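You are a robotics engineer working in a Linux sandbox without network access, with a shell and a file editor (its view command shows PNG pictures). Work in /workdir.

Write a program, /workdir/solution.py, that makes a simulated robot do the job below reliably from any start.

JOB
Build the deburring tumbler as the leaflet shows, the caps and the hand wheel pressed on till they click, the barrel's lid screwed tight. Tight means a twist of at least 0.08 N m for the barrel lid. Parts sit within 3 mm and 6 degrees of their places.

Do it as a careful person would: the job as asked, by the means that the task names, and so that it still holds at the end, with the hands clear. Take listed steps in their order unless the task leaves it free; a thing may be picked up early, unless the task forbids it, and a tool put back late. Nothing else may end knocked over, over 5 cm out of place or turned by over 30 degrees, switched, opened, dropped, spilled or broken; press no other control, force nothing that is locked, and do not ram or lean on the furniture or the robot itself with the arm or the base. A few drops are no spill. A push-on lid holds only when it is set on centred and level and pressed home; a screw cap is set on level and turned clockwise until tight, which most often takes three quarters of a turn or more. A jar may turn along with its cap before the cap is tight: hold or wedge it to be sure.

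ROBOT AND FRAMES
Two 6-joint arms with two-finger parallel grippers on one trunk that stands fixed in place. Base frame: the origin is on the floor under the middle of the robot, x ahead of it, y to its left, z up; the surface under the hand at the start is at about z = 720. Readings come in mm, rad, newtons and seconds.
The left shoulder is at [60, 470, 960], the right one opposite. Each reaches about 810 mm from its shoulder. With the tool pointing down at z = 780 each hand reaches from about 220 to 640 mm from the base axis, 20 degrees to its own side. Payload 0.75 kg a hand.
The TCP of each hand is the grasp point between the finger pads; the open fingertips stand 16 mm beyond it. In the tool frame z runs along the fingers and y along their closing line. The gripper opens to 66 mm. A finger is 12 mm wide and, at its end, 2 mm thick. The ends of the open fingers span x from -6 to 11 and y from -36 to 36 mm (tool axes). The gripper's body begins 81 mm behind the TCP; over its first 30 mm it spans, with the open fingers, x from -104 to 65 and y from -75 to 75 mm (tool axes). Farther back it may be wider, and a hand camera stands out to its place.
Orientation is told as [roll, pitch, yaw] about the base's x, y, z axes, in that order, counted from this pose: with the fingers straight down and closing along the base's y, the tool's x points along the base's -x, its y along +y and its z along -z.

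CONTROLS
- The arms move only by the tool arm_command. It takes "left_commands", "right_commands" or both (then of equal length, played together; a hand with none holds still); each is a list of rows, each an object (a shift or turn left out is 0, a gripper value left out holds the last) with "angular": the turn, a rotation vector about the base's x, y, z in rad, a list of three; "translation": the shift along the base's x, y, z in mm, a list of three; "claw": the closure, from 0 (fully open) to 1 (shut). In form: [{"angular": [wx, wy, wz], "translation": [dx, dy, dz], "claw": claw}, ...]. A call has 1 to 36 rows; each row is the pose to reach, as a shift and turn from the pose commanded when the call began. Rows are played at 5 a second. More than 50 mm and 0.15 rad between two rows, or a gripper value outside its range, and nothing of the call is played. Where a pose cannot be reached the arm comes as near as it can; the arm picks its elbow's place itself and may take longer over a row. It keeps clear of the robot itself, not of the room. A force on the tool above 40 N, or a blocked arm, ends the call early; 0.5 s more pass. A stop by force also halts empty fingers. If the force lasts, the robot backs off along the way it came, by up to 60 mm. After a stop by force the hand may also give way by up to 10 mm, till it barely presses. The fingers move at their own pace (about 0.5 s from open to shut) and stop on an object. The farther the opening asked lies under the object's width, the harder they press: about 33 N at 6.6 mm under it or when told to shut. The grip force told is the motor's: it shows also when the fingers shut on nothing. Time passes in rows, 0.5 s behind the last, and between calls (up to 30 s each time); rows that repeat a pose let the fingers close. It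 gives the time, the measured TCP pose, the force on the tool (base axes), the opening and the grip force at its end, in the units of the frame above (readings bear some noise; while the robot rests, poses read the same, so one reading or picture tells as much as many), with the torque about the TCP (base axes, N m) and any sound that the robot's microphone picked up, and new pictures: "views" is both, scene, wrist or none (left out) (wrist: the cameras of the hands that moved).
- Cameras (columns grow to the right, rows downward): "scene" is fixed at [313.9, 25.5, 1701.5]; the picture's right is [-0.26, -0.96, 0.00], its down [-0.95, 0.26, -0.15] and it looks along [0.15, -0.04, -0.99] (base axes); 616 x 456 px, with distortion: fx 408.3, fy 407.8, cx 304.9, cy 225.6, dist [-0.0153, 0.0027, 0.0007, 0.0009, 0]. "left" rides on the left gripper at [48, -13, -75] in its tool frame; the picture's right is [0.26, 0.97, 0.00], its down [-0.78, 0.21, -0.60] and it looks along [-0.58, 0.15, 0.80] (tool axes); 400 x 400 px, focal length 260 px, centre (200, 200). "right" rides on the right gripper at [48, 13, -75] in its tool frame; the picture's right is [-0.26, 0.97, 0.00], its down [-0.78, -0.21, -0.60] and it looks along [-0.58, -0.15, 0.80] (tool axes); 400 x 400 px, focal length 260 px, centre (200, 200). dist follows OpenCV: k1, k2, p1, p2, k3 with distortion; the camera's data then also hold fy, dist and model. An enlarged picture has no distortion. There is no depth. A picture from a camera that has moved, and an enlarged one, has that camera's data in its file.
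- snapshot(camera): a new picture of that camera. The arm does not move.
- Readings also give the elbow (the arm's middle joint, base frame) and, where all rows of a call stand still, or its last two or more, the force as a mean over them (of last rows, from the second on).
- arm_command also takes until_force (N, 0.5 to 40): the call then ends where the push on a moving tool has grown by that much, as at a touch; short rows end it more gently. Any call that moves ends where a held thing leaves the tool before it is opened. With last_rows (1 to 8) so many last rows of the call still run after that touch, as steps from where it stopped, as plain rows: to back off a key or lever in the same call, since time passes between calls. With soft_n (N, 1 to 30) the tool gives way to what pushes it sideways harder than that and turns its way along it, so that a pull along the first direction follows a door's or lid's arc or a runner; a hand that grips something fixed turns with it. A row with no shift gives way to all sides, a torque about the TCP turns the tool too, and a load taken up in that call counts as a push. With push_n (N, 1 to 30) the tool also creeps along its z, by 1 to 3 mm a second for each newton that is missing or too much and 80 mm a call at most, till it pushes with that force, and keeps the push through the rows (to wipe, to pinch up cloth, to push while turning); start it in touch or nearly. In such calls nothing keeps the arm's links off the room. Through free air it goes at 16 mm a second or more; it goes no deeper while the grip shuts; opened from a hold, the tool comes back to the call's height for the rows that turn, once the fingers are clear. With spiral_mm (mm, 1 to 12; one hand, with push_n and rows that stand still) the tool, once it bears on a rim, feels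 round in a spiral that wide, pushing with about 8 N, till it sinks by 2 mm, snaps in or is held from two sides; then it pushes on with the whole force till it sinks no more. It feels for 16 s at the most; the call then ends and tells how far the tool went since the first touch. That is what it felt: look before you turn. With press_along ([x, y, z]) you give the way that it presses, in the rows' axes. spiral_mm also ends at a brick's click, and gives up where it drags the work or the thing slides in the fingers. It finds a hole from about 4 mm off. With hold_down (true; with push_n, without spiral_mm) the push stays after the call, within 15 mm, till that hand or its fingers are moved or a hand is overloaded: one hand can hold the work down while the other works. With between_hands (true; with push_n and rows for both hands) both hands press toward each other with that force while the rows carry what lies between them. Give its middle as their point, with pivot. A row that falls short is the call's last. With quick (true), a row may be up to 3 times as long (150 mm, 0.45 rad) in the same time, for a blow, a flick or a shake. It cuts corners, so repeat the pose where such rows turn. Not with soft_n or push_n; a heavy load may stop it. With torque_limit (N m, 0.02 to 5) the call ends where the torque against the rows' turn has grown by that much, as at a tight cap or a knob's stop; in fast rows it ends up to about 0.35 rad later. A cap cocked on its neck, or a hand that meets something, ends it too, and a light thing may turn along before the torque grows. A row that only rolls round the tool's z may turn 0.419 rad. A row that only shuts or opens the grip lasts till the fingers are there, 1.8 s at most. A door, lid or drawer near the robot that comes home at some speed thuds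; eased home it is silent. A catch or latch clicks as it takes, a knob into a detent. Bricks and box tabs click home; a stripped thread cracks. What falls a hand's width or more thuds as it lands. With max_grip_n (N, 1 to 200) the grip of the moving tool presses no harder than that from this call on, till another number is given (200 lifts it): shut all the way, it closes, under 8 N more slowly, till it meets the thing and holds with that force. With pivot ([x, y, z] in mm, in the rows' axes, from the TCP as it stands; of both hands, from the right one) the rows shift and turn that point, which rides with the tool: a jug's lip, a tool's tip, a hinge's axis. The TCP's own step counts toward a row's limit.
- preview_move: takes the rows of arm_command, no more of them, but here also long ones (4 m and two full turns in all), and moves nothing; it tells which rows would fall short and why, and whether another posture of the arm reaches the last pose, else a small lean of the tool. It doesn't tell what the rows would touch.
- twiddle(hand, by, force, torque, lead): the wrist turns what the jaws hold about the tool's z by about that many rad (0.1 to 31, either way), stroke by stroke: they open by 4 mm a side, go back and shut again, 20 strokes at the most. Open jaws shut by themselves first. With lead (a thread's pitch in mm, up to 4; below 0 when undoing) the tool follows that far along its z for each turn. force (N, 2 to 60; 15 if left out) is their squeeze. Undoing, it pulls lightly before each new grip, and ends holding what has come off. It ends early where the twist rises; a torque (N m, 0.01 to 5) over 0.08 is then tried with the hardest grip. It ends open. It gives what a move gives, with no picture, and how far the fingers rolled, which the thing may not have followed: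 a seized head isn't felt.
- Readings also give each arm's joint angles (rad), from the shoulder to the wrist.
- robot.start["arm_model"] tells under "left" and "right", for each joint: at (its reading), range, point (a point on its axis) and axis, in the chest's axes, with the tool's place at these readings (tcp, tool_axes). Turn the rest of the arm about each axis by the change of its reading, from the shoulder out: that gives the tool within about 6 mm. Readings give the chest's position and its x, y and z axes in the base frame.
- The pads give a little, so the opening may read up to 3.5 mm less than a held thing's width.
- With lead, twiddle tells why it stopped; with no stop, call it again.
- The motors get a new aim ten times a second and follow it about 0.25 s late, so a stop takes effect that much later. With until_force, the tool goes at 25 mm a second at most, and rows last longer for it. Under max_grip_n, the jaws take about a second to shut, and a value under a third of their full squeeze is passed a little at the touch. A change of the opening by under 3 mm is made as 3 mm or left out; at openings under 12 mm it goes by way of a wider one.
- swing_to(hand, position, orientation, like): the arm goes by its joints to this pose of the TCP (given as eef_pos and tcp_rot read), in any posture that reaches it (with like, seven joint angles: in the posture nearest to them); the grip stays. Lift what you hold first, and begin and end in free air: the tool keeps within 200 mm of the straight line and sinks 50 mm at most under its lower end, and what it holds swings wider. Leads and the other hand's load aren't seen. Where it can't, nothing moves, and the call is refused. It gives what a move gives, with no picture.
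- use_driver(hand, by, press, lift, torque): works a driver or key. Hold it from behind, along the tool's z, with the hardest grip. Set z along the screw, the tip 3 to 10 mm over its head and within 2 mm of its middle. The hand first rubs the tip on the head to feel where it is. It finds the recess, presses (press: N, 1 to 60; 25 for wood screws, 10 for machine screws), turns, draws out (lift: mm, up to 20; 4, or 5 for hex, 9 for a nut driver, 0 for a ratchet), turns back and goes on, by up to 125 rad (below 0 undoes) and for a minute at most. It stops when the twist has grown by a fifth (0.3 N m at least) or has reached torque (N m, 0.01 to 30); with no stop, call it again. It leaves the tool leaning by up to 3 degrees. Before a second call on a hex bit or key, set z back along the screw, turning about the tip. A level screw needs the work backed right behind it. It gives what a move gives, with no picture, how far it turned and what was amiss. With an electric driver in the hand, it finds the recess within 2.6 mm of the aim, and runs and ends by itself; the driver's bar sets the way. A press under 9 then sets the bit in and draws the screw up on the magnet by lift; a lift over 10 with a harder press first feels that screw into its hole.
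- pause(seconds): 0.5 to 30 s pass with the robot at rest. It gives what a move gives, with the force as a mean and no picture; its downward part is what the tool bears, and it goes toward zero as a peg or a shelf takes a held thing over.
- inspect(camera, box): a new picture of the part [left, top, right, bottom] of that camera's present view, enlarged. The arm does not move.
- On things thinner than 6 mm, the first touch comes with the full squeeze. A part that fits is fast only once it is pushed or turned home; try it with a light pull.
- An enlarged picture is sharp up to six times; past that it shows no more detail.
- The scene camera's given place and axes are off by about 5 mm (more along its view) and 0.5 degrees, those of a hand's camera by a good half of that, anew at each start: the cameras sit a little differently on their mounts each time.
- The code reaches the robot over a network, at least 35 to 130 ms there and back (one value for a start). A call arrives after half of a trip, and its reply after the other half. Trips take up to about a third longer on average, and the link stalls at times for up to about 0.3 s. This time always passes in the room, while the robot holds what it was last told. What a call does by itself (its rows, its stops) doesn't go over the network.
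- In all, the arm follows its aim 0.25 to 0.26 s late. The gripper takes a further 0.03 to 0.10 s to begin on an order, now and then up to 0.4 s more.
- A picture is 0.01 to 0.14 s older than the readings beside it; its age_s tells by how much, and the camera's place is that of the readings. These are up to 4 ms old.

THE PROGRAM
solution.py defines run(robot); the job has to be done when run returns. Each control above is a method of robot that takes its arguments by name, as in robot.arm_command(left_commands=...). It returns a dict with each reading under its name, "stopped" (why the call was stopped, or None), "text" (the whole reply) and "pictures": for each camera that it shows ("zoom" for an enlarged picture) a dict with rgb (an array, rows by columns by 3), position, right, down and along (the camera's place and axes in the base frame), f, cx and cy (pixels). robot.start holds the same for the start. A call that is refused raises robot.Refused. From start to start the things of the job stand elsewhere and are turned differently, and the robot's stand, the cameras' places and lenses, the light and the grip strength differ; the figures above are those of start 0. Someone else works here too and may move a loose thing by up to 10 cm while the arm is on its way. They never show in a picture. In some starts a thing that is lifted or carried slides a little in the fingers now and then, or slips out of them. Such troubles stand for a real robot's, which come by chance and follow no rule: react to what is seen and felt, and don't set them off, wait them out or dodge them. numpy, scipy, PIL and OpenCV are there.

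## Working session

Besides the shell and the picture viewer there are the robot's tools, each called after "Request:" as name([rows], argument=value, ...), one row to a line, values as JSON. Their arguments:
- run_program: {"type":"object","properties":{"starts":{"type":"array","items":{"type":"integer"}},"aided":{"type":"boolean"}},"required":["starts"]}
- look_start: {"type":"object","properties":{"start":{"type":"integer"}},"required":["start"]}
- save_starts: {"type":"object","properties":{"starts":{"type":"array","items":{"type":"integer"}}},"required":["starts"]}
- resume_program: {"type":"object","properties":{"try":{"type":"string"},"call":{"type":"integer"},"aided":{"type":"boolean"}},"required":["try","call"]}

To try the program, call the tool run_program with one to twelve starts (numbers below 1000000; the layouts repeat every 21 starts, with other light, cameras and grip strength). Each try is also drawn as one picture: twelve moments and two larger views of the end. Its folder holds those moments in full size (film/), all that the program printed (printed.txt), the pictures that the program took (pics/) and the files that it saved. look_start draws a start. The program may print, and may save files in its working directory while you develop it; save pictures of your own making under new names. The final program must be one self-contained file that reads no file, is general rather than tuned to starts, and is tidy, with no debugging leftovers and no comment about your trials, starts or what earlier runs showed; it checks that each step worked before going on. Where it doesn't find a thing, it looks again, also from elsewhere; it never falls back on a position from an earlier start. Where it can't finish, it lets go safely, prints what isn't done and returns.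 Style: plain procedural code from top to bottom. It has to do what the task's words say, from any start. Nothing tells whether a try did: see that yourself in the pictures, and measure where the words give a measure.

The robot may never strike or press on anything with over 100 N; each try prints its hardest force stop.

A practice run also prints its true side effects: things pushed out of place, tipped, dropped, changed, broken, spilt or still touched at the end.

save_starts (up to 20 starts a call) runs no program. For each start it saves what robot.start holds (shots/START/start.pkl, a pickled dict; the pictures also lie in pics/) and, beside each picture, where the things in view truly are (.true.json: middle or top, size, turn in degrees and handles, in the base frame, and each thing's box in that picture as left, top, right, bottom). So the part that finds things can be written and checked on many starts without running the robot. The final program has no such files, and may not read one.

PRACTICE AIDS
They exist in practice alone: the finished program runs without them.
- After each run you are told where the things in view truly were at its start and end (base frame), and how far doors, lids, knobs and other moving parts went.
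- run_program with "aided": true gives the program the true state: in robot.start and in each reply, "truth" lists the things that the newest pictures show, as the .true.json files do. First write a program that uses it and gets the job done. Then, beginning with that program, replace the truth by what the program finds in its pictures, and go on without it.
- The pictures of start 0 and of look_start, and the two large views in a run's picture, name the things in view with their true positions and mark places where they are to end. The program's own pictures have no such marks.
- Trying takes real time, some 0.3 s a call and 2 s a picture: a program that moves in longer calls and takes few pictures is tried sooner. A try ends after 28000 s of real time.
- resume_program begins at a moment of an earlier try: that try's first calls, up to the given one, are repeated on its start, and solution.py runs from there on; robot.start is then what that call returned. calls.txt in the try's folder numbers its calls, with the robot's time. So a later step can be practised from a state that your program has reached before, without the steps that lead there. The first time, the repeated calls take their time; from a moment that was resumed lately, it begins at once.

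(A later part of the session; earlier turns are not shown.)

```bash
cd /workdir && cat src/c_vision.py src/d_arms.py src/e_world.py
```

```text
# ---------------------------------------------------------------- pictures

WOOD = np.array([1.26, 1.0, 0.69])
BLURS = (1.0, 2.0, 4.0)


def make_view(picture, camera):
    """A picture with the pose of its camera; the colour cast is taken out."""
    image = picture["rgb"].astype(np.float32)
    focal, centre = float(picture["f"]), np.array([picture["cx"], picture["cy"]], float)
    if picture.get("dist") is not None:
        lens = np.array([[focal, 0, centre[0]], [0, picture.get("fy", focal), centre[1]], [0, 0, 1]])
        plain = np.array([[focal, 0, centre[0]], [0, focal, centre[1]], [0, 0, 1]])
        image = cv2.undistort(image, lens, np.array(picture["dist"], float), None, plain)
    axes = Rotation.from_matrix(np.c_[picture["right"], picture["down"], picture["along"]]).as_matrix()
    return SimpleNamespace(image=image * S.balance[camera], focal=focal, centre=centre, camera=camera, maps={},
                           place=pose(picture["position"], axes))


def project(view, points):
    local = apply(inverse(view.place), points)
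    return local[..., :2] / np.maximum(local[..., 2:], 1.0) * view.focal + view.centre


def rays(view, pixels):
    pixels = np.asarray(pixels, float)
    local = np.concatenate([(pixels - view.centre) / view.focal, np.ones(pixels.shape[:-1] + (1,))], -1)
    return local @ view.place[:3, :3].T


def on_level(view, pixels, height):
    along = rays(view, pixels)
    return view.place[:3, 3] + along * (height - view.place[2, 3]) / along[..., 2:]


def in_frame(view, pixels, margin=4):
    size = np.array(view.image.shape[1::-1])
    return np.all((pixels > margin) & (pixels < size - 1 - margin), axis=-1)


def lookup(image, pixels):
    grid = pixels.reshape(pixels.shape[0], -1, 2).astype(np.float32)
    values = cv2.remap(image, grid, None, cv2.INTER_LINEAR, borderMode=cv2.BORDER_CONSTANT)
    return values.reshape(pixels.shape[:-1] + image.shape[2:])


def ramp(value, low, high):
    return np.clip((value - low) / (high - low), 0, 1)


def likeness(view, tint):
    """How much each pixel has the colour of a part, or of the table, from 0 to 1."""
    if tint not in view.maps:
        r, g, b = cv2.split(cv2.GaussianBlur(view.image, (0, 0), 1.0) + 4)
        warm, reddish, yellowish = (r - b) / (r + b), (r - g) / (r + g), (g - b) / (g + b)
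        neutral = ramp(warm, 0.23, 0.15) * ramp(warm, -0.2, -0.1) * ramp(reddish, -0.1, -0.05)
        if tint == "blue":
            result = ramp(warm, -0.08, -0.2)
        elif tint == "orange":
            result = ramp(reddish, 0.17, 0.26) * ramp(yellowish, 0.12, 0.22)
        elif tint == "red":
            result = ramp(reddish, 0.16, 0.26) * ramp(yellowish, 0.2, 0.1)
        elif tint == "yellow":
            result = ramp(yellowish, 0.3, 0.42) * ramp(reddish, 0.19, 0.14)
        elif tint == "black":
            result = neutral * ramp(np.maximum(r, g) / np.percentile(r, 80), 0.62, 0.42)
        elif tint == "pale":
            result = neutral * ramp(g / np.percentile(g, 70), 0.35, 0.6)
        elif tint == "grey":
            result = neutral
        else:
            result = ramp(abs(yellowish - 0.2), 0.13, 0.09) * ramp(abs(reddish - 0.13), 0.1, 0.07)
        view.maps[tint] = result.astype(np.float32)
    return view.maps[tint]


def edge_map(view, blur):
    """Strength and direction of the edges at one scale, as a vector of twice the edge's angle."""
    if blur not in view.maps:
        smooth = cv2.GaussianBlur(view.image, (0, 0), blur)
        level = cv2.GaussianBlur(view.image.mean(2), (0, 0), 3 + blur) + 25
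        gx = cv2.Sobel(smooth, cv2.CV_32F, 1, 0) / level[..., None] * (blur + 0.6) / 8
        gy = cv2.Sobel(smooth, cv2.CV_32F, 0, 1) / level[..., None] * (blur + 0.6) / 8
        xx, xy, yy = (gx * gx).sum(2), (gx * gy).sum(2), (gy * gy).sum(2)
        total = xx + yy
        scale = 1 / (np.sqrt(total) + 1e-6) / (np.sqrt(total) + 0.12)
        view.maps[blur] = np.dstack([(xx - yy) * scale, 2 * xy * scale]).astype(np.float32)
    return view.maps[blur]


# ---------------------------------------------------------------- matching a shape to a picture

def hidden(eye, points, blockers, margin):
    """Which points lie behind one of the (shape, pose) pairs."""
    result = np.zeros(len(points), bool)
    for shape, place in blockers:
        back = inverse(place)
        start, ends = apply(back, eye), apply(back, points)
        for planes in shape.solids:
            a = planes[:, :3] @ start + planes[:, 3] - margin
            b = ends @ planes[:, :3].T + planes[:, 3] - margin
            cut = a / np.where(abs(a - b) < 1e-9, 1e-9, a - b)
            enter = np.where((a > 0) & (b <= 0), cut, 0).max(1)
            leave = np.where((a <= 0) & (b > 0), cut, 1).min(1)
            result |= (enter < leave) & ~((a > 0) & (b > 0)).any(1)
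    return result


def visible_edges(view, shape, place, blockers, margin=4):
    """Points on the edges in sight: position, tangent, way into the part (base axes) and weight."""
    eye = apply(inverse(place), view.place[:3, 3])
    rows = [shape.edges]
    for radius, low, high, weight in shape.tubes:
        spread = np.arccos(min(1.0, radius / max(np.hypot(eye[0], eye[1]), 1e-6)))
        for side in (-1, 1):
            angle = heading(eye) + side * spread
            out = np.array([np.cos(angle), np.sin(angle), 0])
            rows.append(line(out * radius + low * Z, out * radius + high * Z, unit(eye), out, weight))
    rows = np.vstack(rows)
    to_eye = unit(eye - rows[:, :3])
    first, second = (rows[:, 6:9] * to_eye).sum(1), (rows[:, 9:12] * to_eye).sum(1)
    inward = -np.where((first < second)[:, None], rows[:, 6:9], rows[:, 9:12])
    weight = rows[:, 12] * np.where(np.minimum(first, second) > 0.05, shape.crease, 1.0)
    weight = weight * np.linalg.norm(np.cross(rows[:, 3:6], to_eye), axis=1)
    points = apply(place, rows[:, :3])
    keep = (np.maximum(first, second) > 0.08) & (weight > 0.05) & in_frame(view, project(view, points), margin)
    keep &= (points - view.place[:3, 3]) @ view.place[:3, 2] > 20
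    keep[keep] = ~hidden(view.place[:3, 3], points[keep], [(shape, place)], -0.35)
    keep[keep] = ~hidden(view.place[:3, 3], points[keep], blockers, 0.6)
    rotation = place[:3, :3].T
    return points[keep], rows[keep, 3:6] @ rotation, inward[keep] @ rotation, weight[keep]


def edge_geometry(view, points, tangents, inward, pivot):
    """Pixels, outward normals, pixels per mm, and how the pixels move with a step about the pivot."""
    local = apply(inverse(view.place), points)
    scale = view.focal / local[:, 2]
    axes = view.place[:3, :3].T
    slope = (axes[None, :2] - (local[:, :2] / local[:, 2:])[:, :, None] * axes[2]) * scale[:, None, None]
    normals = unit(np.einsum("nij,nj->ni", slope, tangents))[:, ::-1] * [1, -1]
    normals *= np.where(np.einsum("ni,nij,nj->n", normals, slope, inward) > 0, -1, 1)[:, None]
    motion = np.concatenate([slope, np.cross((points - pivot)[:, None], slope)], axis=2)
    return local[:, :2] * scale[:, None] + view.centre, normals, scale, motion


def search(view, shape, place, covariance, blockers):
    """The likeliest step of the shape, from many trial steps drawn from its uncertainty."""
    points, tangents, inward, weight = visible_edges(view, shape, place, blockers, margin=-10)
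    if len(points) < 8:
        return np.zeros(6)
    some = slice(None, None, len(points) // 140 + 1)
    pixels, normals, _, motion = edge_geometry(view, points[some], tangents[some], inward[some], place[:3, 3])
    weight = weight[some] / weight[some].sum()
    values, vectors = np.linalg.eigh(covariance)
    root = vectors * np.sqrt(np.maximum(values, 0))
    _, spread, ways = np.linalg.svd(np.einsum("ni,nij->nj", normals, motion) @ root * np.sqrt(weight)[:, None],
                                    full_matrices=False)
    if spread[0] < 0.7:
        return np.zeros(6)
    root = root @ ways.T
    motion = (motion @ root).reshape(-1, 6).T
    doubled = np.c_[normals[:, 0] ** 2 - normals[:, 1] ** 2, 2 * normals[:, 0] * normals[:, 1]]
    random = np.random.default_rng(0)
    trials = random.normal(size=(int(np.clip(60 * spread[0] ** 1.5, 300, 4000)), 6)) * 1.25
    trials[0] = 0
    levels = [blur for blur in BLURS[::-1] if blur < max(spread[0] / 1.5, 1.5)]
    for blur, jitter in [(b, j) for b in levels for j in (1.2, 0.6)] + [(BLURS[0], 0)]:
        moved = pixels + (trials @ motion).reshape(len(trials), -1, 2)
        fit = np.maximum((lookup(edge_map(view, blur), moved) * doubled).sum(2), 0)
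        if shape.tint:
            fit = (fit + 0.15) * (0.35 + 0.65 * lookup(likeness(view, shape.tint), moved - normals * (1.5 + blur)))
        score = fit @ weight - 0.006 * (trials ** 2).sum(1)
        best = trials[np.argsort(-score)[:25]]
        reach = np.minimum(jitter * blur / np.maximum(spread, 1e-6), 0.6)
        trials = np.vstack([best, np.repeat(best, 24, axis=0) + random.normal(size=(600, 6)) * reach * 0.7])
    return root @ best[0]


def match(view, shape, place, covariance, blockers=()):
    """Fits a shape's edges.  Gives the step from place, the evidence as a matrix, and the share of edges found."""
    step = search(view, shape, place, covariance, blockers)
    prior = np.linalg.inv(covariance)
    smooth = cv2.GaussianBlur(view.image, (0, 0), 0.7)
    evidence, share, length = np.zeros((6, 6)), 0.0, 0.0
    for window in (2.0, 1.5, 1.2, 1.0):
        now = nudged(place, step)
        points, tangents, inward, weight = visible_edges(view, shape, now, blockers)
        if len(points) < 8:
            return np.zeros(6), np.zeros((6, 6)), 0.0, 0.0
        pixels, normals, scale, motion = edge_geometry(view, points, tangents, inward, now[:3, 3])
        motion = np.einsum("ni,nij->nj", normals, motion)
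        offsets = np.arange(-8, 8.1, 0.5)
        across = pixels[:, None] + normals[:, None] * offsets[:, None]
        sideways = (normals[:, ::-1] * [1, -1])[:, None]
        profile = sum(lookup(smooth, across + sideways * k) for k in (-2, -1, 0, 1, 2)) / 5
        slope = np.linalg.norm(profile[:, 2:] - profile[:, :-2], axis=2)
        slope *= in_frame(view, across, 1)[:, 2:] & in_frame(view, across, 1)[:, :-2]
        slope /= profile[:, 12:21].mean((1, 2))[:, None] + 25
        slope = np.maximum(slope - np.percentile(slope, 30, axis=1)[:, None], 0)
        offsets = offsets[1:-1]
        width = window * np.hypot(0.9, 1.7 * shape.rough * scale)[:, None]
        peak = (slope * np.exp(-0.5 * (offsets / width) ** 2)).argmax(1)
        found = offsets[peak]
        for _ in range(3):
            near = slope ** 2 * np.exp(-0.5 * ((offsets - found[:, None]) / 1.3) ** 2) + 1e-12
            found = (near * offsets).sum(1) / near.sum(1)
        strength = slope[np.arange(len(peak)), peak]
        sure = strength ** 2 / (strength ** 2 + 0.025 ** 2)
        noise = np.hypot(0.35, shape.rough * scale)
        change = np.zeros(6)
        for _ in range(4):
            miss = (found - motion @ change) / noise
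            trust = weight * sure / (1 + (miss / (1.2 * window)) ** 2) ** 2 / noise ** 2 * STEP / 12
            evidence = motion.T @ (motion * trust[:, None])
            change = np.linalg.solve(evidence + prior, motion.T @ (trust * found) - prior @ step)
        step = difference(nudged(now, change), place)
        share = float((weight * sure * (abs(miss) < 2.5)).sum() / weight.sum())
        length = float(weight.sum() * STEP)
    return step, evidence, share, length


# ---------------------------------------------------------------- the arms' geometry

JOINTS = [0, 1, 3, 4, 5, 6]
FLIP = np.diag([-1.0, 1.0, -1.0])


def chain(arm, joints):
    """The tool's pose, and each joint's axis and a point on it."""
    motion, axes, points = np.eye(4), np.empty((6, 3)), np.empty((6, 3))
    for i in range(6):
        axes[i], points[i] = motion[:3, :3] @ arm.axes[i], apply(motion, arm.points[i])
        rotation = turn(arm.axes[i] * joints[i])
        motion = motion @ pose(arm.points[i] - rotation @ arm.points[i], rotation)
    return motion @ arm.tool, axes, points


def forward(arm, joints):
    return chain(arm, joints)[0]


def jacobian(arm, joints, pivot=None):
    tool, axes, points = chain(arm, joints)
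    return np.vstack([np.cross(axes, (tool[:3, 3] if pivot is None else pivot) - points).T, axes.T])


def make_arm(model, chest):
    at = np.array(model["at"])[JOINTS]
    axes = Rotation.from_matrix(np.array(model["tool_axes"]).T).as_matrix()
    arm = SimpleNamespace(axes=unit(np.array(model["axis"])[JOINTS]) @ chest[:3, :3].T,
                          points=apply(chest, np.array(model["point"])[JOINTS]), tool=chest @ pose(model["tcp"], axes),
                          limits=np.array(model["range"])[JOINTS], joints=at, offsets=np.zeros(6),
                          aim=at, wish=at, bias=np.zeros(6), in_step=False)
    arm.tool, arm.axes, arm.points = chain(arm, -at)
    arm.shoulder = arm.points[1]
    arm.upper, arm.lower = arm.points[2] - arm.points[1], arm.points[4] - arm.points[2]
    arm.wrist = apply(inverse(arm.tool), arm.points[4])
    return arm


def refine(arm, target, joints, roll=None):
    """The joints near the given ones that bring the tool to the target.

    Where the wrist is nearly straight, the forearm stays near the given roll and the tool's axes give way.
    """
    weights = np.array([1, 1, 1, 30, 30, 30])
    keep = np.diag([0, 0, 0, 0 if roll is None else 3.0, 0, 0])
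    for _ in range(12):
        slope = jacobian(arm, joints) * weights[:, None]
        miss = difference(target, forward(arm, joints)) * weights
        step = np.linalg.solve(slope.T @ slope + keep + 0.1 * np.eye(6), slope.T @ miss + keep @ ((roll or 0) - joints))
        joints = joints + step * min(1.0, 0.4 / (abs(step).max() + 1e-9))
        if abs(step).max() < 2e-5:
            break
    return joints


def posture(arm, target, near, reach, margin):
    """Joints that bring the tool to the target with the elbow up, or None."""
    way = apply(target, arm.wrist) - arm.shoulder
    span, flat, upper, lower = norm(way), norm(way[:2]), norm(arm.upper), norm(arm.lower)
    if not 200 < span < min(reach, upper + lower):
        return None
    rise = np.arctan2(way[2], flat) + np.arccos((upper ** 2 + span ** 2 - lower ** 2) / (2 * upper * span))
    fall = np.arctan2(way[2] - upper * np.sin(rise), flat - upper * np.cos(rise))
    ahead = np.cross(arm.axes[1], Z)
    second = np.arctan2(arm.upper[2], arm.upper @ ahead) - rise
    third = wrap(np.arctan2(arm.lower[2], arm.lower @ ahead) - fall - second)
    joints = np.array([wrap(heading(way) - heading(ahead)) * arm.axes[0, 2], second, third, 0, 0, 0])
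    tool, axes, _ = chain(arm, joints)
    frame = np.c_[axes[3], axes[4], np.cross(axes[3], axes[4])]
    m = frame.T @ target[:3, :3] @ tool[:3, :3].T @ frame
    roll, bend, spin = np.arctan2(m[1, 0], -m[2, 0]), np.arccos(np.clip(m[0, 0], -1, 1)), np.arctan2(m[0, 1], m[0, 2])
    if abs(wrap(roll - near[3])) > np.pi / 2:
        roll, bend, spin = wrap(roll + np.pi), -bend, wrap(spin + np.pi)
    joints[3:] = roll, bend, spin
    if np.any(joints - arm.offsets < arm.limits[:, 0] + margin) or np.any(joints - arm.offsets > arm.limits[:, 1] - margin):
        return None
    return joints


def aimed(azimuth, tilt, spin=0.0):
    """The tool's axes: fingers down, swung outward by tilt, facing along azimuth, spun about the fingers."""
    return turn(Z * azimuth) @ turn(-Y * tilt) @ FLIP @ turn(Z * spin)


def bearing(hand, point):
    return heading(point - S.arms[hand].shoulder)

# ---------------------------------------------------------------- what is where
# Each thing has a pose relative to its parent: the table, the base, or a hand.  One Kalman filter holds
# the errors of all these poses (in each thing's own axes) and the offsets of the arms' joints.

def spread(shift, angle):
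    return np.r_[np.broadcast_to(shift, 3), np.broadcast_to(angle, 3) * DEG]


def new_slot(sigma):
    start = len(S.covariance)
    S.covariance = np.pad(S.covariance, (0, 6))
    S.covariance[start:, start:] = np.diag(np.square(sigma))
    return slice(start, start + 6)


def settle(name, parent, local, sigma, shape=None):
    """Takes a thing to be at this pose in its parent, whatever was known before."""
    if name not in S.things:
        S.things[name] = SimpleNamespace(slot=new_slot(sigma), shape=shape)
    thing = S.things[name]
    thing.parent, thing.local = parent, local
    S.covariance[thing.slot], S.covariance[:, thing.slot] = 0, 0
    loosen(name, sigma)


def loosen(name, sigma):
    slot = S.things[name].slot
    S.covariance[slot, slot] += np.diag(np.square(sigma))


def place(name):
    if name is None:
        return np.eye(4)
    if name in HANDS:
        return forward(S.arms[name], S.arms[name].joints + S.arms[name].offsets) @ S.things[name].local
    return place(S.things[name].parent) @ S.things[name].local


def middle(name):
    return apply(place(name), S.things[name].shape.middle)


def lever(frame, pivot):
    """Takes a step in a frame's own axes to a step about the pivot, in base axes."""
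    rotation = frame[:3, :3]
    return np.block([[rotation, np.cross(rotation.T, pivot - frame[:3, 3]).T], [np.zeros((3, 3)), rotation]])


def sensitivity(name, pivot):
    """How a thing moves with each of the filter's unknowns."""
    result = np.zeros((6, len(S.covariance)))
    while name is not None:
        result[:, S.things[name].slot] = lever(place(name), pivot)
        if name in HANDS:
            arm = S.arms[name]
            result[:, arm.slot] = jacobian(arm, arm.joints + arm.offsets, pivot)
        name = S.things[name].parent
    return result


def relative(name, other):
    pivot = place(name)[:3, 3]
    return sensitivity(name, pivot) - sensitivity(other, pivot)


def doubt(name, other):
    """The covariance of one thing's pose as seen from another."""
    slope = relative(name, other)
    return slope @ S.covariance @ slope.T


def learn(slope, evidence, pull):
    """Takes in a measurement of slope @ unknowns, given as an information matrix and vector."""
    cross = S.covariance @ slope.T
    gain = cross @ np.linalg.inv(np.eye(len(slope)) + evidence @ slope @ cross)
    change = gain @ pull
    S.covariance = S.covariance - gain @ evidence @ cross.T
    S.covariance = (S.covariance + S.covariance.T) / 2
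    for thing in S.things.values():
        step = change[thing.slot]
        thing.local = thing.local @ pose(step[:3], turn(step[3:]))
    for arm in S.arms.values():
        arm.offsets = arm.offsets + change[arm.slot]


def rewrite(name, rows):
    """Makes a thing's errors the given combination of the present unknowns."""
    change = np.eye(len(S.covariance))
    change[S.things[name].slot] = rows
    S.covariance = change @ S.covariance @ change.T


def adopt(name, parent):
    """From now on the thing moves with this parent."""
    now, thing = place(name), S.things[name]
    rewrite(name, np.linalg.solve(lever(now, now[:3, 3]), relative(name, parent)))
    thing.parent, thing.local = parent, inverse(place(parent)) @ now


def relabel(name, change):
    """Gives a thing other axes, as its symmetry allows."""
    thing = S.things[name]
    rows = np.zeros((6, len(S.covariance)))
    rows[:, thing.slot] = np.linalg.inv(lever(change, np.zeros(3)))
    rewrite(name, rows)
    thing.local = thing.local @ change


def take_readings(reply):
    S.readings.update({key: value for key, value in reply.items() if key != "pictures"})
    for hand in HANDS:
        if hand + "_eef_pos" not in reply:
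            continue
        arm, thing = S.arms[hand], S.things[hand]
        told = pose(reply[hand + "_eef_pos"], Rotation.from_euler("xyz", reply[hand + "_tcp_rot"]).as_matrix() @ FLIP)
        joints = np.array(reply[hand + "_joint angles"])[JOINTS]
        joints = refine(arm, told, joints, joints[3])
        kept = np.exp(-norm(joints - arm.joints) / 0.6)
        arm.joints, arm.told = joints, told
        rewrite(hand, np.eye(len(S.covariance))[thing.slot] * kept)
        loosen(hand, FLEX * np.sqrt(1 - kept ** 2))
        thing.local = nudged(np.eye(4), difference(thing.local, np.eye(4)) * kept)
        if reply[hand + "_grip_width"] != arm.width:
            arm.width = reply[hand + "_grip_width"]
            S.things[hand + " fingers"].shape = finger_shape(arm.width)
    return reply


FLEX = spread(0.7, 0.25)


def set_up(robot):
    start = robot.start
    S.robot, S.readings, S.things, S.arms, S.covariance = robot, {}, {}, {}, np.zeros((0, 0))
    S.fitted, S.carried, S.calibrated, S.busy = {}, {}, set(), "right"
    S.balance = {camera: np.ones(3, np.float32) for camera in HANDS + ("scene",)}
    S.lenses = {camera: make_view(picture, camera) for camera, picture in start["pictures"].items()}
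    chest = pose(start["chest position"], Rotation.from_matrix(np.array(start["chest axes"]).T).as_matrix())
    for hand in HANDS:
        arm = S.arms[hand] = make_arm(start["arm_model"][hand], chest)
        arm.slot, arm.width = new_slot(np.array([1.2, 1.5, 1.5, 2.8, 2.8, 2.8]) * DEG), None
        settle(hand, None, np.eye(4), FLEX, HAND)
        settle(hand + " fingers", hand, np.eye(4), np.zeros(6))
    take_readings(start)
    for hand in HANDS:
        settle(hand + " camera", hand, inverse(S.arms[hand].told) @ S.lenses[hand].place, spread(3.0, 0.3))
    settle("trunk", None, chest, np.zeros(6), TRUNK)
    settle("scene camera", None, S.lenses["scene"].place, spread([5, 5, 10], 0.5))
    settle("table", None, pose([0, 0, TABLE]), spread([0, 0, 2], 0))
    settle("edge", "table", pose([0, -2000, 0]), np.zeros(6))


TABLE = 720.0


# ---------------------------------------------------------------- looking

def snapshot(camera):
    return make_view(take_readings(S.robot.snapshot(camera=camera))["pictures"][camera], camera)


def close_up(camera, points, border=8.0):
    """An enlarged picture that holds the points, with a border in mm."""
    lens = S.lenses[camera]
    lens.place = place(camera + " camera")
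    pixels = project(lens, points)
    size = np.array(lens.image.shape[1::-1], float)
    extent = np.ptp(pixels, axis=0) + 2 * border * lens.focal / norm(np.mean(points, 0) - lens.place[:3, 3])
    box = size * np.clip((extent / size).max(), 1 / 6, 1)
    low = np.clip((pixels.min(0) + pixels.max(0) - box) / 2, 0, size - box)
    reply = S.robot.inspect(camera=camera, box=[int(value) for value in np.r_[low, low + box]])
    return make_view(reply["pictures"]["zoom"], camera)


def in_the_way(view, name):
    """The other things that may hide part of this one."""
    eye, target, own = view.place[:3, 3], middle(name), S.things[name].shape.radius
    result = []
    for other, thing in S.things.items():
        if thing.shape and other not in (name, view.camera):
            along = np.clip((middle(other) - eye) @ unit(target - eye), 0, norm(target - eye))
            if norm(middle(other) - eye - along * unit(target - eye)) < own + thing.shape.radius:
                result.append((thing.shape, place(other)))
    return result


def observe(view, name, least=0.4):
    """Fits a thing in a picture and learns from it.  Gives the share of its edges found, None if out of sight."""
    view.place = place(view.camera + " camera")
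    slope = relative(name, view.camera + " camera")
    shape, ray = S.things[name].shape, middle(name) - view.place[:3, 3]
    errors = np.hstack([np.diag(spread(0.08, 0.06 + 3 / shape.radius)), np.r_[ray * 0.12 / shape.radius, 0, 0, 0][:, None]])
    errors = lever(pose(middle(name)), place(name)[:3, 3]) @ errors
    floor = errors @ errors.T
    prior = slope @ S.covariance @ slope.T + floor
    step, evidence, share, length = match(view, shape, place(name), prior, in_the_way(view, name))
    if length < 15:
        return None
    if share >= least:
        soften = np.linalg.inv(np.eye(6) + evidence @ floor)
        learn(slope, soften @ evidence, soften @ (evidence + np.linalg.inv(prior)) @ step)
    return share
```

```bash
cd /workdir && cat src/f_motion.py src/g_room.py src/h_planning.py
```

```text
# ---------------------------------------------------------------- moving
# A joint moves only when its aim leads it by its friction's worth, so each aim is set ahead by that much.

STIFFNESS = np.array([72.0, 195.0, 175.0, 40.0, 42.0, 20.0])


def slack(arm, joints):
    """The middle and the half width of the range of leads under which each joint stands still."""
    tool, axes, points = chain(arm, joints)
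    wrist, tip = np.cross(axes, points[4] - points)[:, 2], np.cross(axes, tool[:3, 3] - points)[:, 2]
    sag = (wrist * [0, 23.0, 21.1, 0, 0, 0] + tip * [0, 17.6, 7.9, 43.7, 18.8, 0]) * 1e-6
    return sag, np.array([2.7, 2.75, 10.3, 2.2, 2.7, 1.9]) * 1e-3 + abs(sag) * [0, 0.57, -0.53, 0, 0, 0]


def at_rest(arm, joints):
    """The aim under which the joints stay, pressing on nothing."""
    return joints + slack(arm, joints)[0]


def joints_for(hand, target, near=None):
    """The readings at which the hand truly is at the target."""
    arm = S.arms[hand]
    flange = target @ inverse(S.things[hand].local)
    near = (arm.joints if near is None else near) + arm.offsets
    joints = posture(arm, flange, near, 603.0, -0.02)
    if joints is None:
        raise Trouble(f"the {hand} arm cannot reach {np.round(target[:3, 3])}")
    return refine(arm, flange, joints, near[3]) - arm.offsets


def cut_short(hand, reply):
    return reply["stopped"] or (hand + " hand out of reach" in reply["text"] and "out of reach")


def command(aims, claw=None, **options):
    """Plays a list of joint aims for each hand that is given."""
    for hand, path in aims.items():
        start = forward(S.arms[hand], S.arms[hand].aim)
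        steps = [difference(forward(S.arms[hand], joints), start) for joints in path]
        options[hand + "_commands"] = [dict(translation=step[:3].tolist(), angular=step[3:].tolist(),
                                            **({} if claw is None else {"claw": claw})) for step in steps]
    reply = take_readings(S.robot.arm_command(**options))
    for hand, path in aims.items():
        arm = S.arms[hand]
        arm.aim = path[-1]
        if cut_short(hand, reply):
            arm.aim, arm.wish, arm.bias, arm.in_step = at_rest(arm, arm.joints), arm.joints, np.zeros(6), False
    return reply


def take_aim(hand):
    """Makes the commanded pose known again, in free air."""
    arm = S.arms[hand]
    if not arm.in_step:
        arm.aim = at_rest(arm, arm.joints)
        aim = forward(arm, arm.aim)
        take_readings(S.robot.swing_to(hand=hand, position=aim[:3, 3].tolist(), like=S.readings[hand + "_joint angles"],
                                       orientation=Rotation.from_matrix(aim[:3, :3] @ FLIP).as_euler("xyz").tolist()))
        arm.in_step = True


def lead(hand, path, start):
    """The aims under which the joints follow a path."""
    arm = S.arms[hand]
    centre, band = slack(arm, start)
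    share, aims = np.clip((arm.aim - arm.bias - start - centre) / band, -1, 1), []
    for last, joints in zip([start, *path], path):
        centre, band = slack(arm, joints)
        share = np.clip(share + (joints - last) / 0.0012, -1, 1)
        aims.append(joints + centre + share * band)
    return aims


def paced(hand, path, pace):
    """Points along a joint path, one for each row, that start and stop gently."""
    poses = [forward(S.arms[hand], joints) for joints in path]
    steps = np.array([difference(b, a) for a, b in zip(poses, poses[1:])])
    rows = np.r_[0, np.cumsum(np.max([np.linalg.norm(steps[:, :3], axis=1) / pace,
                                      np.linalg.norm(steps[:, 3:], axis=1) / min(0.1, pace / 150),
                                      abs(np.diff(path, axis=0)).max(1) / 0.15], axis=0) + 1e-6)]
    count = int(np.ceil(rows[-1])) + 2
    speed = np.minimum(1.0, np.minimum(np.arange(count) + 1, count - np.arange(count)) / 3)
    marks = np.cumsum(speed) / speed.sum() * rows[-1]
    return np.array([np.interp(marks, rows, column) for column in np.transpose(path)]).T


def follow(hand, path, pace=30.0, claw=None, bias=np.zeros(6)):
    """Moves along a joint path, at about pace mm a row.  The bias is a further lead, which makes a force."""
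    arm = S.arms[hand]
    aims = lead(hand, paced(hand, path, pace), path[0])
    aims = aims + np.linspace(arm.bias, bias, min(len(aims), 3) + 1)[np.minimum(np.arange(len(aims)) + 1, 3)]
    arm.wish, arm.bias = path[-1], bias
    for part in np.array_split(aims, (len(aims) + 35) // 36):
        reason = cut_short(hand, command({hand: part}, claw))
        if reason:
            raise Trouble(f"the {hand} arm did not get there: {reason}")


def straight(hand, start, targets):
    """A joint path that takes the tool along lines from one pose to the next."""
    path = [start]
    for target in targets:
        now = forward(S.arms[hand], path[-1] + S.arms[hand].offsets) @ S.things[hand].local
        step = difference(target, now)
        count = int(max(norm(step[:3]) / 20, norm(step[3:]) / 0.08)) + 1
        for share in np.arange(1, count + 1) / count:
            path.append(joints_for(hand, nudged(now, step * share), path[-1]))
    return path


def move(hand, target, pace=15.0, claw=None):
    follow(hand, straight(hand, S.arms[hand].joints, [target]), pace, claw)


def bias_for(arm, force, point):
    """The lead that makes the hand push with a force (N) at a point."""
    return jacobian(arm, arm.joints + arm.offsets, point)[:3].T @ force / 1000 / STIFFNESS


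def press(hand, targets, force, point, pace=1.5):
    """Goes through poses while pushing."""
    follow(hand, straight(hand, S.arms[hand].wish, targets), pace, bias=bias_for(S.arms[hand], force, point))


def relax(hand):
    """Stops pressing, and stays."""
    arm = S.arms[hand]
    rest = at_rest(arm, arm.joints)
    command({hand: np.linspace(arm.aim, rest, int(abs(rest - arm.aim).sum() / 0.06) + 3)[1:]})
    arm.wish, arm.bias = arm.joints, np.zeros(6)


def trim(hand, target, tolerance=(1.0, 1.0, 1.5), tries=5):
    """Corrects the hand's pose in small steps, each time moving only the joints that are off."""
    arm = S.arms[hand]
    extra = np.zeros(6)
    for _ in range(tries):
        miss = difference(target, place(hand))
        if np.all(abs(miss[:3]) < tolerance) and norm(miss[3:]) < 0.7 * DEG:
            return
        before, (centre, band) = arm.joints, slack(arm, arm.joints)
        slope = jacobian(arm, arm.joints) / np.r_[np.broadcast_to(tolerance, 3), [0.6 * DEG] * 3][:, None]
        wanted, chosen = miss / np.r_[np.broadcast_to(tolerance, 3), [0.6 * DEG] * 3], np.ones(6, bool)
        for _ in range(6):
            step = np.zeros(6)
            step[chosen] = np.linalg.solve(slope[:, chosen].T @ slope[:, chosen] + 400 * np.eye(chosen.sum()),
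                                           slope[:, chosen].T @ wanted)
            least = np.where(chosen, abs(step), 1).argmin()
            if abs(step[least]) > 0.002 or chosen.sum() == 1:
                break
            chosen[least] = False
        command({hand: [before + step + centre + np.sign(step) * (band + extra)]})
        arm.wish = arm.joints
        extra = np.where(chosen & (abs(arm.joints - before) < 0.3 * abs(step)), extra + 0.002, 0)


def set_claw(hand, width):
    command({hand: [S.arms[hand].aim]}, float(np.clip(1 - width / 66, 0, 1)))


def shut(hand, width, force=200):
    """Shuts the fingers on something that is about so wide."""
    command({hand: [S.arms[hand].aim]}, 1.0, max_grip_n=force)
    if S.arms[hand].width > width + 2.5:
        command({hand: [S.arms[hand].aim] * 4}, 1.0)
    if not width - 6 < S.arms[hand].width < width + 2.5:
        raise Trouble(f"the {hand} fingers stopped at {S.arms[hand].width} mm, not at about {width}")

# ---------------------------------------------------------------- keeping clear of things

def cloud(shape):
    """Points all over a shape's surface."""
    if not hasattr(shape, "cloud"):
        points, gap = [], float(np.clip(shape.radius / 12, 3, 9))
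        for body in shape.bodies:
            for a, b, c in body[ConvexHull(body).simplices]:
                count = int(max(norm(b - a), norm(c - a), norm(c - b)) / gap) + 1
                u, v = np.nonzero(np.add.outer(np.arange(count + 1), np.arange(count + 1)) <= count)
                points.append(a + np.outer(u, b - a) / count + np.outer(v, c - a) / count)
        points = np.vstack(points)
        shape.cloud = np.vstack([points[np.unique(np.round(points / gap), axis=0, return_index=True)[1]], *shape.bodies])
    return shape.cloud


def carrier(name):
    while name is not None and name not in HANDS:
        name = S.things[name].parent
    return name


def obstacles(hand, ignore=()):
    """Shape, inverse pose and middle of everything that does not move with this hand."""
    return [(thing.shape, inverse(place(name)), middle(name)) for name, thing in S.things.items()
            if thing.shape and carrier(name) != hand and name not in ignore]


def gap_to(points, things, most=40.0):
    """How near the points come to the things, up to a limit."""
    low, high = points.min(0), points.max(0)
    for shape, back, centre in things:
        if norm(centre - np.clip(centre, low, high)) < shape.radius + most:
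            near = points[((points - centre) ** 2).sum(1) < (shape.radius + max(most, 0)) ** 2]
            if len(near):
                local = apply(back, near)
                most = min([most] + [(local @ planes[:, :3].T + planes[:, 3]).max(1).min() for planes in shape.solids])
    return float(most)


def over_table(points):
    """How far the points keep above the table, or beyond its near edge."""
    local = apply(inverse(place("edge")), points)
    return np.maximum(local[:, 2], -local[:, 1] - 8).min()


def hand_gaps(tool, width, things):
    """The room around the fingers and around the rest of the hand, in a pose of the tool."""
    fingers, body = apply(tool, cloud(finger_shape(round(width)))), apply(tool, cloud(HAND))
    return gap_to(fingers, things), min(gap_to(body, things), over_table(body))


def load_of(hand):
    return [name for name, thing in S.things.items() if thing.shape and carrier(name) == hand and name != hand
            and name != hand + " fingers"]


def travel(hand, target, claw=None, pace=30.0):
    """Goes to a pose in free air, on the lowest arc that keeps clear of everything."""
    take_aim(hand)
    arm = S.arms[hand]
    goal = joints_for(hand, target, np.zeros(6))
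    points = np.vstack([cloud(HAND), cloud(finger_shape(round(arm.width))), cloud(finger_shape(66))]
                       + [apply(inverse(place(hand)) @ place(name), cloud(S.things[name].shape)) for name in load_of(hand)])
    things = obstacles(hand)

    def room(joints):
        moved = apply(forward(arm, joints + arm.offsets), points)
        return min(gap_to(moved, things, 30), over_table(moved))

    shares = np.linspace(0, 1, 25)
    onward = np.clip((shares - 0.08) / 0.84, 0, 1)
    needed = np.minimum(22, np.minimum(room(arm.joints) + shares * 100, room(goal) + (1 - shares) * 100) - 3)
    best = None
    for lift in (0, 0.05, 0.1, 0.16, 0.24, 0.34):
        path = arm.joints + np.outer(onward if lift else shares, goal - arm.joints)
        path[:, 1] -= lift * np.sqrt(np.clip(np.minimum(shares, 1 - shares) / 0.25, 0, 1))
        short = max(need - room(joints) for joints, need in zip(path[1:-1], needed[1:-1]))
        if best is None or short < best[0]:
            best = short, path
        if short <= 0:
            break
    if best[0] > 14:
        raise Trouble(f"the {hand} arm has no free way to {np.round(target[:3, 3])}")
    follow(hand, best[1], pace, claw)


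def park(hand):
    """Takes a hand out of the way, and out of the scene camera's sight of the table."""
    shoulder = S.arms[hand].shoulder
    target = pose(shoulder + [270, -40 * np.sign(shoulder[1]), 0], aimed(0, 0))
    if norm(place(hand)[:3, 3] - target[:3, 3]) > 40:
        travel(hand, target)


def gaze(hand, point, rotation, distance):
    """The tool's pose, with these axes, whose camera looks straight at the point."""
    camera = pose(rotation=rotation) @ S.things[hand + " camera"].local
    return pose(point - camera[:3, 2] * distance - camera[:3, 3], rotation)


def easy_posture(hand, tool, reach=593.0, near=np.zeros(6)):
    """Joints for a pose well within reach, or None."""
    joints = posture(S.arms[hand], tool, near, reach, 0.005)
    return None if joints is None or abs(joints[3]) > 2.2 or joints[2] > 2.62 else joints

# ---------------------------------------------------------------- choosing a grip

PAD = np.array([3.9, 0.0, 10.0])
LYING = pose(rotation=np.c_[Z, -Y, X])
SLANT = 20 * DEG
AXIS = 77.8
BARREL = pose([43.3, 0, AXIS], turn(-Y * np.pi / 2))
LID_HOME = 86.0


def kind(name):
    return name.split()[0]


def grips(height, azimuth, tilts, width, frame=np.eye(4), cost=0.0, short=0.0, skews=(0,)):
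    """Ways to hold a part, the best first: the tool's pose in the part's frame.

    The pads are at the given height, short of the part's axis by so much.  With a skew the hand comes in askew,
    and the part turns to face the fingers as they close.
    """
    result = []
    for skew in skews:
        for tilt in tilts:
            rotation = aimed(azimuth * DEG, tilt * DEG)
            tool = pose(Z * height - turn(Z * azimuth * DEG) @ X * short - rotation @ PAD, rotation)
            result.append(SimpleNamespace(
                tool=inverse(frame) @ tool, approach=inverse(frame) @ pose(rotation=turn(Z * skew * DEG)) @ tool,
                width=width, opening=min(66, width + 14 + abs(skew) / 3), tilt=tilt,
                cost=cost + abs(tilt - tilts[0]) / 60 + abs(skew) / 8))
    return result


ROLLERS = ("drive", "idle")
ROUND = ("wheel", "barrel", "lid")
ROLLER_GRIPS = grips(0, 180, (15, 5, 25, 35, 40, 45), 18, LYING) + grips(0, 0, (0, 10, -10), 18, LYING, 1) \
    + grips(0, 180, (25, 15, 35), 18, LYING, 1.5, short=18)
FITTING_GRIPS = {
    "pan": grips(18.5, 180, (10, 0, 20), 57),
    "block": grips(33, 180, (25, 20, 30), 24),
    "drive": ROLLER_GRIPS,
    "idle": ROLLER_GRIPS,
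    "cap": grips(9.5, 180, (20, 15, 10, 25), 30),
    "wheel": grips(13, 180, (-25, -20, -30, -15, -35), 40),
    "barrel": grips(66, 180, (78, 74, 82, 86), 56),
    "lid": grips(9, 180, (70, 66, 74), 33, short=1.5)}
MOVING_GRIPS = {
    "pan": grips(18.5, 180, (10, 0, 20, 30, 40), 57),
    "block": grips(36, 180, (20, 10, 0, 30, 40, 50), 24) + grips(27, 90, (20, 10, 0, 30, 40, 50), 16)
    + grips(40, 180, (50, 58), 24, cost=1.5, short=3, skews=(0, 12, -12, 24, -24))
    + grips(29, 90, (48, 55), 16, cost=1.5, short=5, skews=(0, 12, -12, 24, -24)),
    "cap": grips(9.5, 180, (10, 0, 20, 30, 40), 30) + grips(9.5, 90, (10, 0, 20, 30, 40), 22),
    "wheel": grips(13, 180, (10, 0, 20, 30, 40), 40),
    "barrel": grips(70, 180, (40, 30, 20, 50, 60, 65), 56) + grips(76, 180, (65, 60, 70), 56, cost=1.5, short=4)
    + grips(78, 180, (65, 70), 56, cost=3, short=10),
    "lid": grips(9, 180, (10, 0, 20, 30, 40), 33)}


def symmetries(hand, name, frame, rolls):
    """Turns about its axis that leave a part as it is, each with its cost.

    A round part is taken facing the arm if it stands, and from above or with one of the rolls if it lies.
    """
    if kind(name) in ROUND and abs(frame[2, 2]) > 0.7:
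        facing = (bearing(hand, frame[:3, 3]) - heading(-frame[:3, 0])) * np.sign(frame[2, 2])
        options = [(facing + step * 15 * DEG, 0) for step in range(-6, 7)]
    elif kind(name) in ROUND + ROLLERS:
        options = [(roll * DEG, abs(roll) / 15) for roll in rolls]
    else:
        options = [(0, 0), (np.pi, 0)]
    return [(pose(rotation=turn(Z * angle)), cost) for angle, cost in options]


def backed(tool, distance):
    return shifted(tool, -tool[:3, 2] * distance)


def strain(hand, tool):
    """How awkward it is for the arm to come to a pose and to lift from it; infinite if it cannot."""
    joints, postures = np.zeros(6), []
    for at in (backed(tool, 40), tool, shifted(tool, Z * 40)):
        joints = easy_posture(hand, at, near=joints)
        if joints is None:
            return np.inf
        postures.append(joints)
    span = norm(apply(tool, S.arms[hand].wrist) - S.arms[hand].shoulder)
    stretch = max(0, span - 560) / 30 + max(0, postures[1][1] - 1.1) * 15
    return 0.4 * abs(postures[1][3]) + np.ptp(postures, axis=0)[3] + 0.25 * abs(joints[5]) + stretch


def crowding(hand, name, tool, opening):
    """How near the hand comes to other things at a grip and on the way in; infinite if too near."""
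    things = obstacles(hand, [name] + [other + part for other in HANDS for part in ("", " fingers")])
    fingers, body = np.min([hand_gaps(backed(tool, back), opening, things) for back in (0, 20, 40)], axis=0)
    return np.inf if fingers < 1 or body < 5 else 4 / fingers + 10 / body


def easiest(hand, name, frame, tool, opening, rolls=(0,)):
    """The effort of a grip on a part in the given pose, and which of the part's like sides to take."""
    options = [(strain(hand, frame @ change @ tool) + cost, change) for change, cost in symmetries(hand, name, frame, rolls)]
    best = np.inf, None
    for effort, change in sorted(options, key=lambda option: option[0]):
        if effort < best[0]:
            effort += crowding(hand, name, frame @ change @ tool, opening)
            best = min(best, (effort, change), key=lambda option: option[0])
    return best


def choose(hands, name, start, goal, choices):
    """The best way to take a part from one pose to another with one grip, or None."""
    best = None
    for hand in hands:
        for grip in choices:
            effort, taken = easiest(hand, name, start, grip.approach, grip.opening, (0, 10, -10, 20, -20))
            effort += grip.cost
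            if effort < (best.effort if best else np.inf):
                more, put = easiest(hand, name, goal, grip.tool, grip.width + 5)
                if effort + more < (best.effort if best else np.inf):
                    best = SimpleNamespace(name=name, effort=effort + more, hand=hand, grip=grip, taken=taken,
                                           goal=goal @ put, detour=False)
    return best


def free_spots(name):
    """Poses along the table's near edge with room around them, the best first."""
    things = obstacles("", [name] + [hand + part for hand in HANDS for part in ("", " fingers")])
    abreast, spots = apply(inverse(place("edge")), place("base")[:3, 3])[0], []
    for x in range(-90, 211, 30):
        for y in (80, 60) if x < 120 else (80, 120, 160, 200):
            frame = place("edge") @ pose([abreast + x, y, 0])
            room = gap_to(apply(frame, cloud(S.things[name].shape)), things)
            if room > 12:
                spots.append((-room + abs(x) / 30, frame))
    return [frame for _, frame in sorted(spots, key=lambda spot: spot[0])]


def choose_detour(hand, name, goal):
    """The best way to put a part where the hand can take it on to its goal, or None."""
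    best, found = None, 0
    for spot in free_spots(name):
        for yaw in (0, 25, -25, 50, -50) if kind(name) not in ROUND else (0,):
            stage = spot @ pose(rotation=turn(Z * yaw * DEG))
            onward = choose([hand], name, stage, goal, FITTING_GRIPS[kind(name)])
            plan = onward and choose(HANDS, name, place(name), stage, MOVING_GRIPS[kind(name)])
            if plan:
                plan.effort, plan.detour = plan.effort + onward.effort + 0.5, True
                found += 1
                best = plan if best is None or plan.effort < best.effort else best
        if found >= 8:
            break
    return best


def choose_way(hand, names, goal):
    """A way to bring one of these parts to the goal, straight or by a detour.

    Those farthest back go first, before the growing tumbler stands in the way.
    """
    plans = []
    for name in sorted(names, key=lambda name: -apply(inverse(place("edge")), middle(name))[1]):
        plans += filter(None, [choose([hand], name, place(name), goal, FITTING_GRIPS[kind(name)])])
        if all(plan.effort > 4 for plan in plans) and kind(name) in MOVING_GRIPS:
            plans += filter(None, [choose_detour(hand, name, goal)])
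        if any(plan.effort < 7 for plan in plans):
            break
    if not plans:
        raise Trouble(f"no grip takes the {kind(names[0])} to its place")
    return min(plans, key=lambda plan: plan.effort)
```

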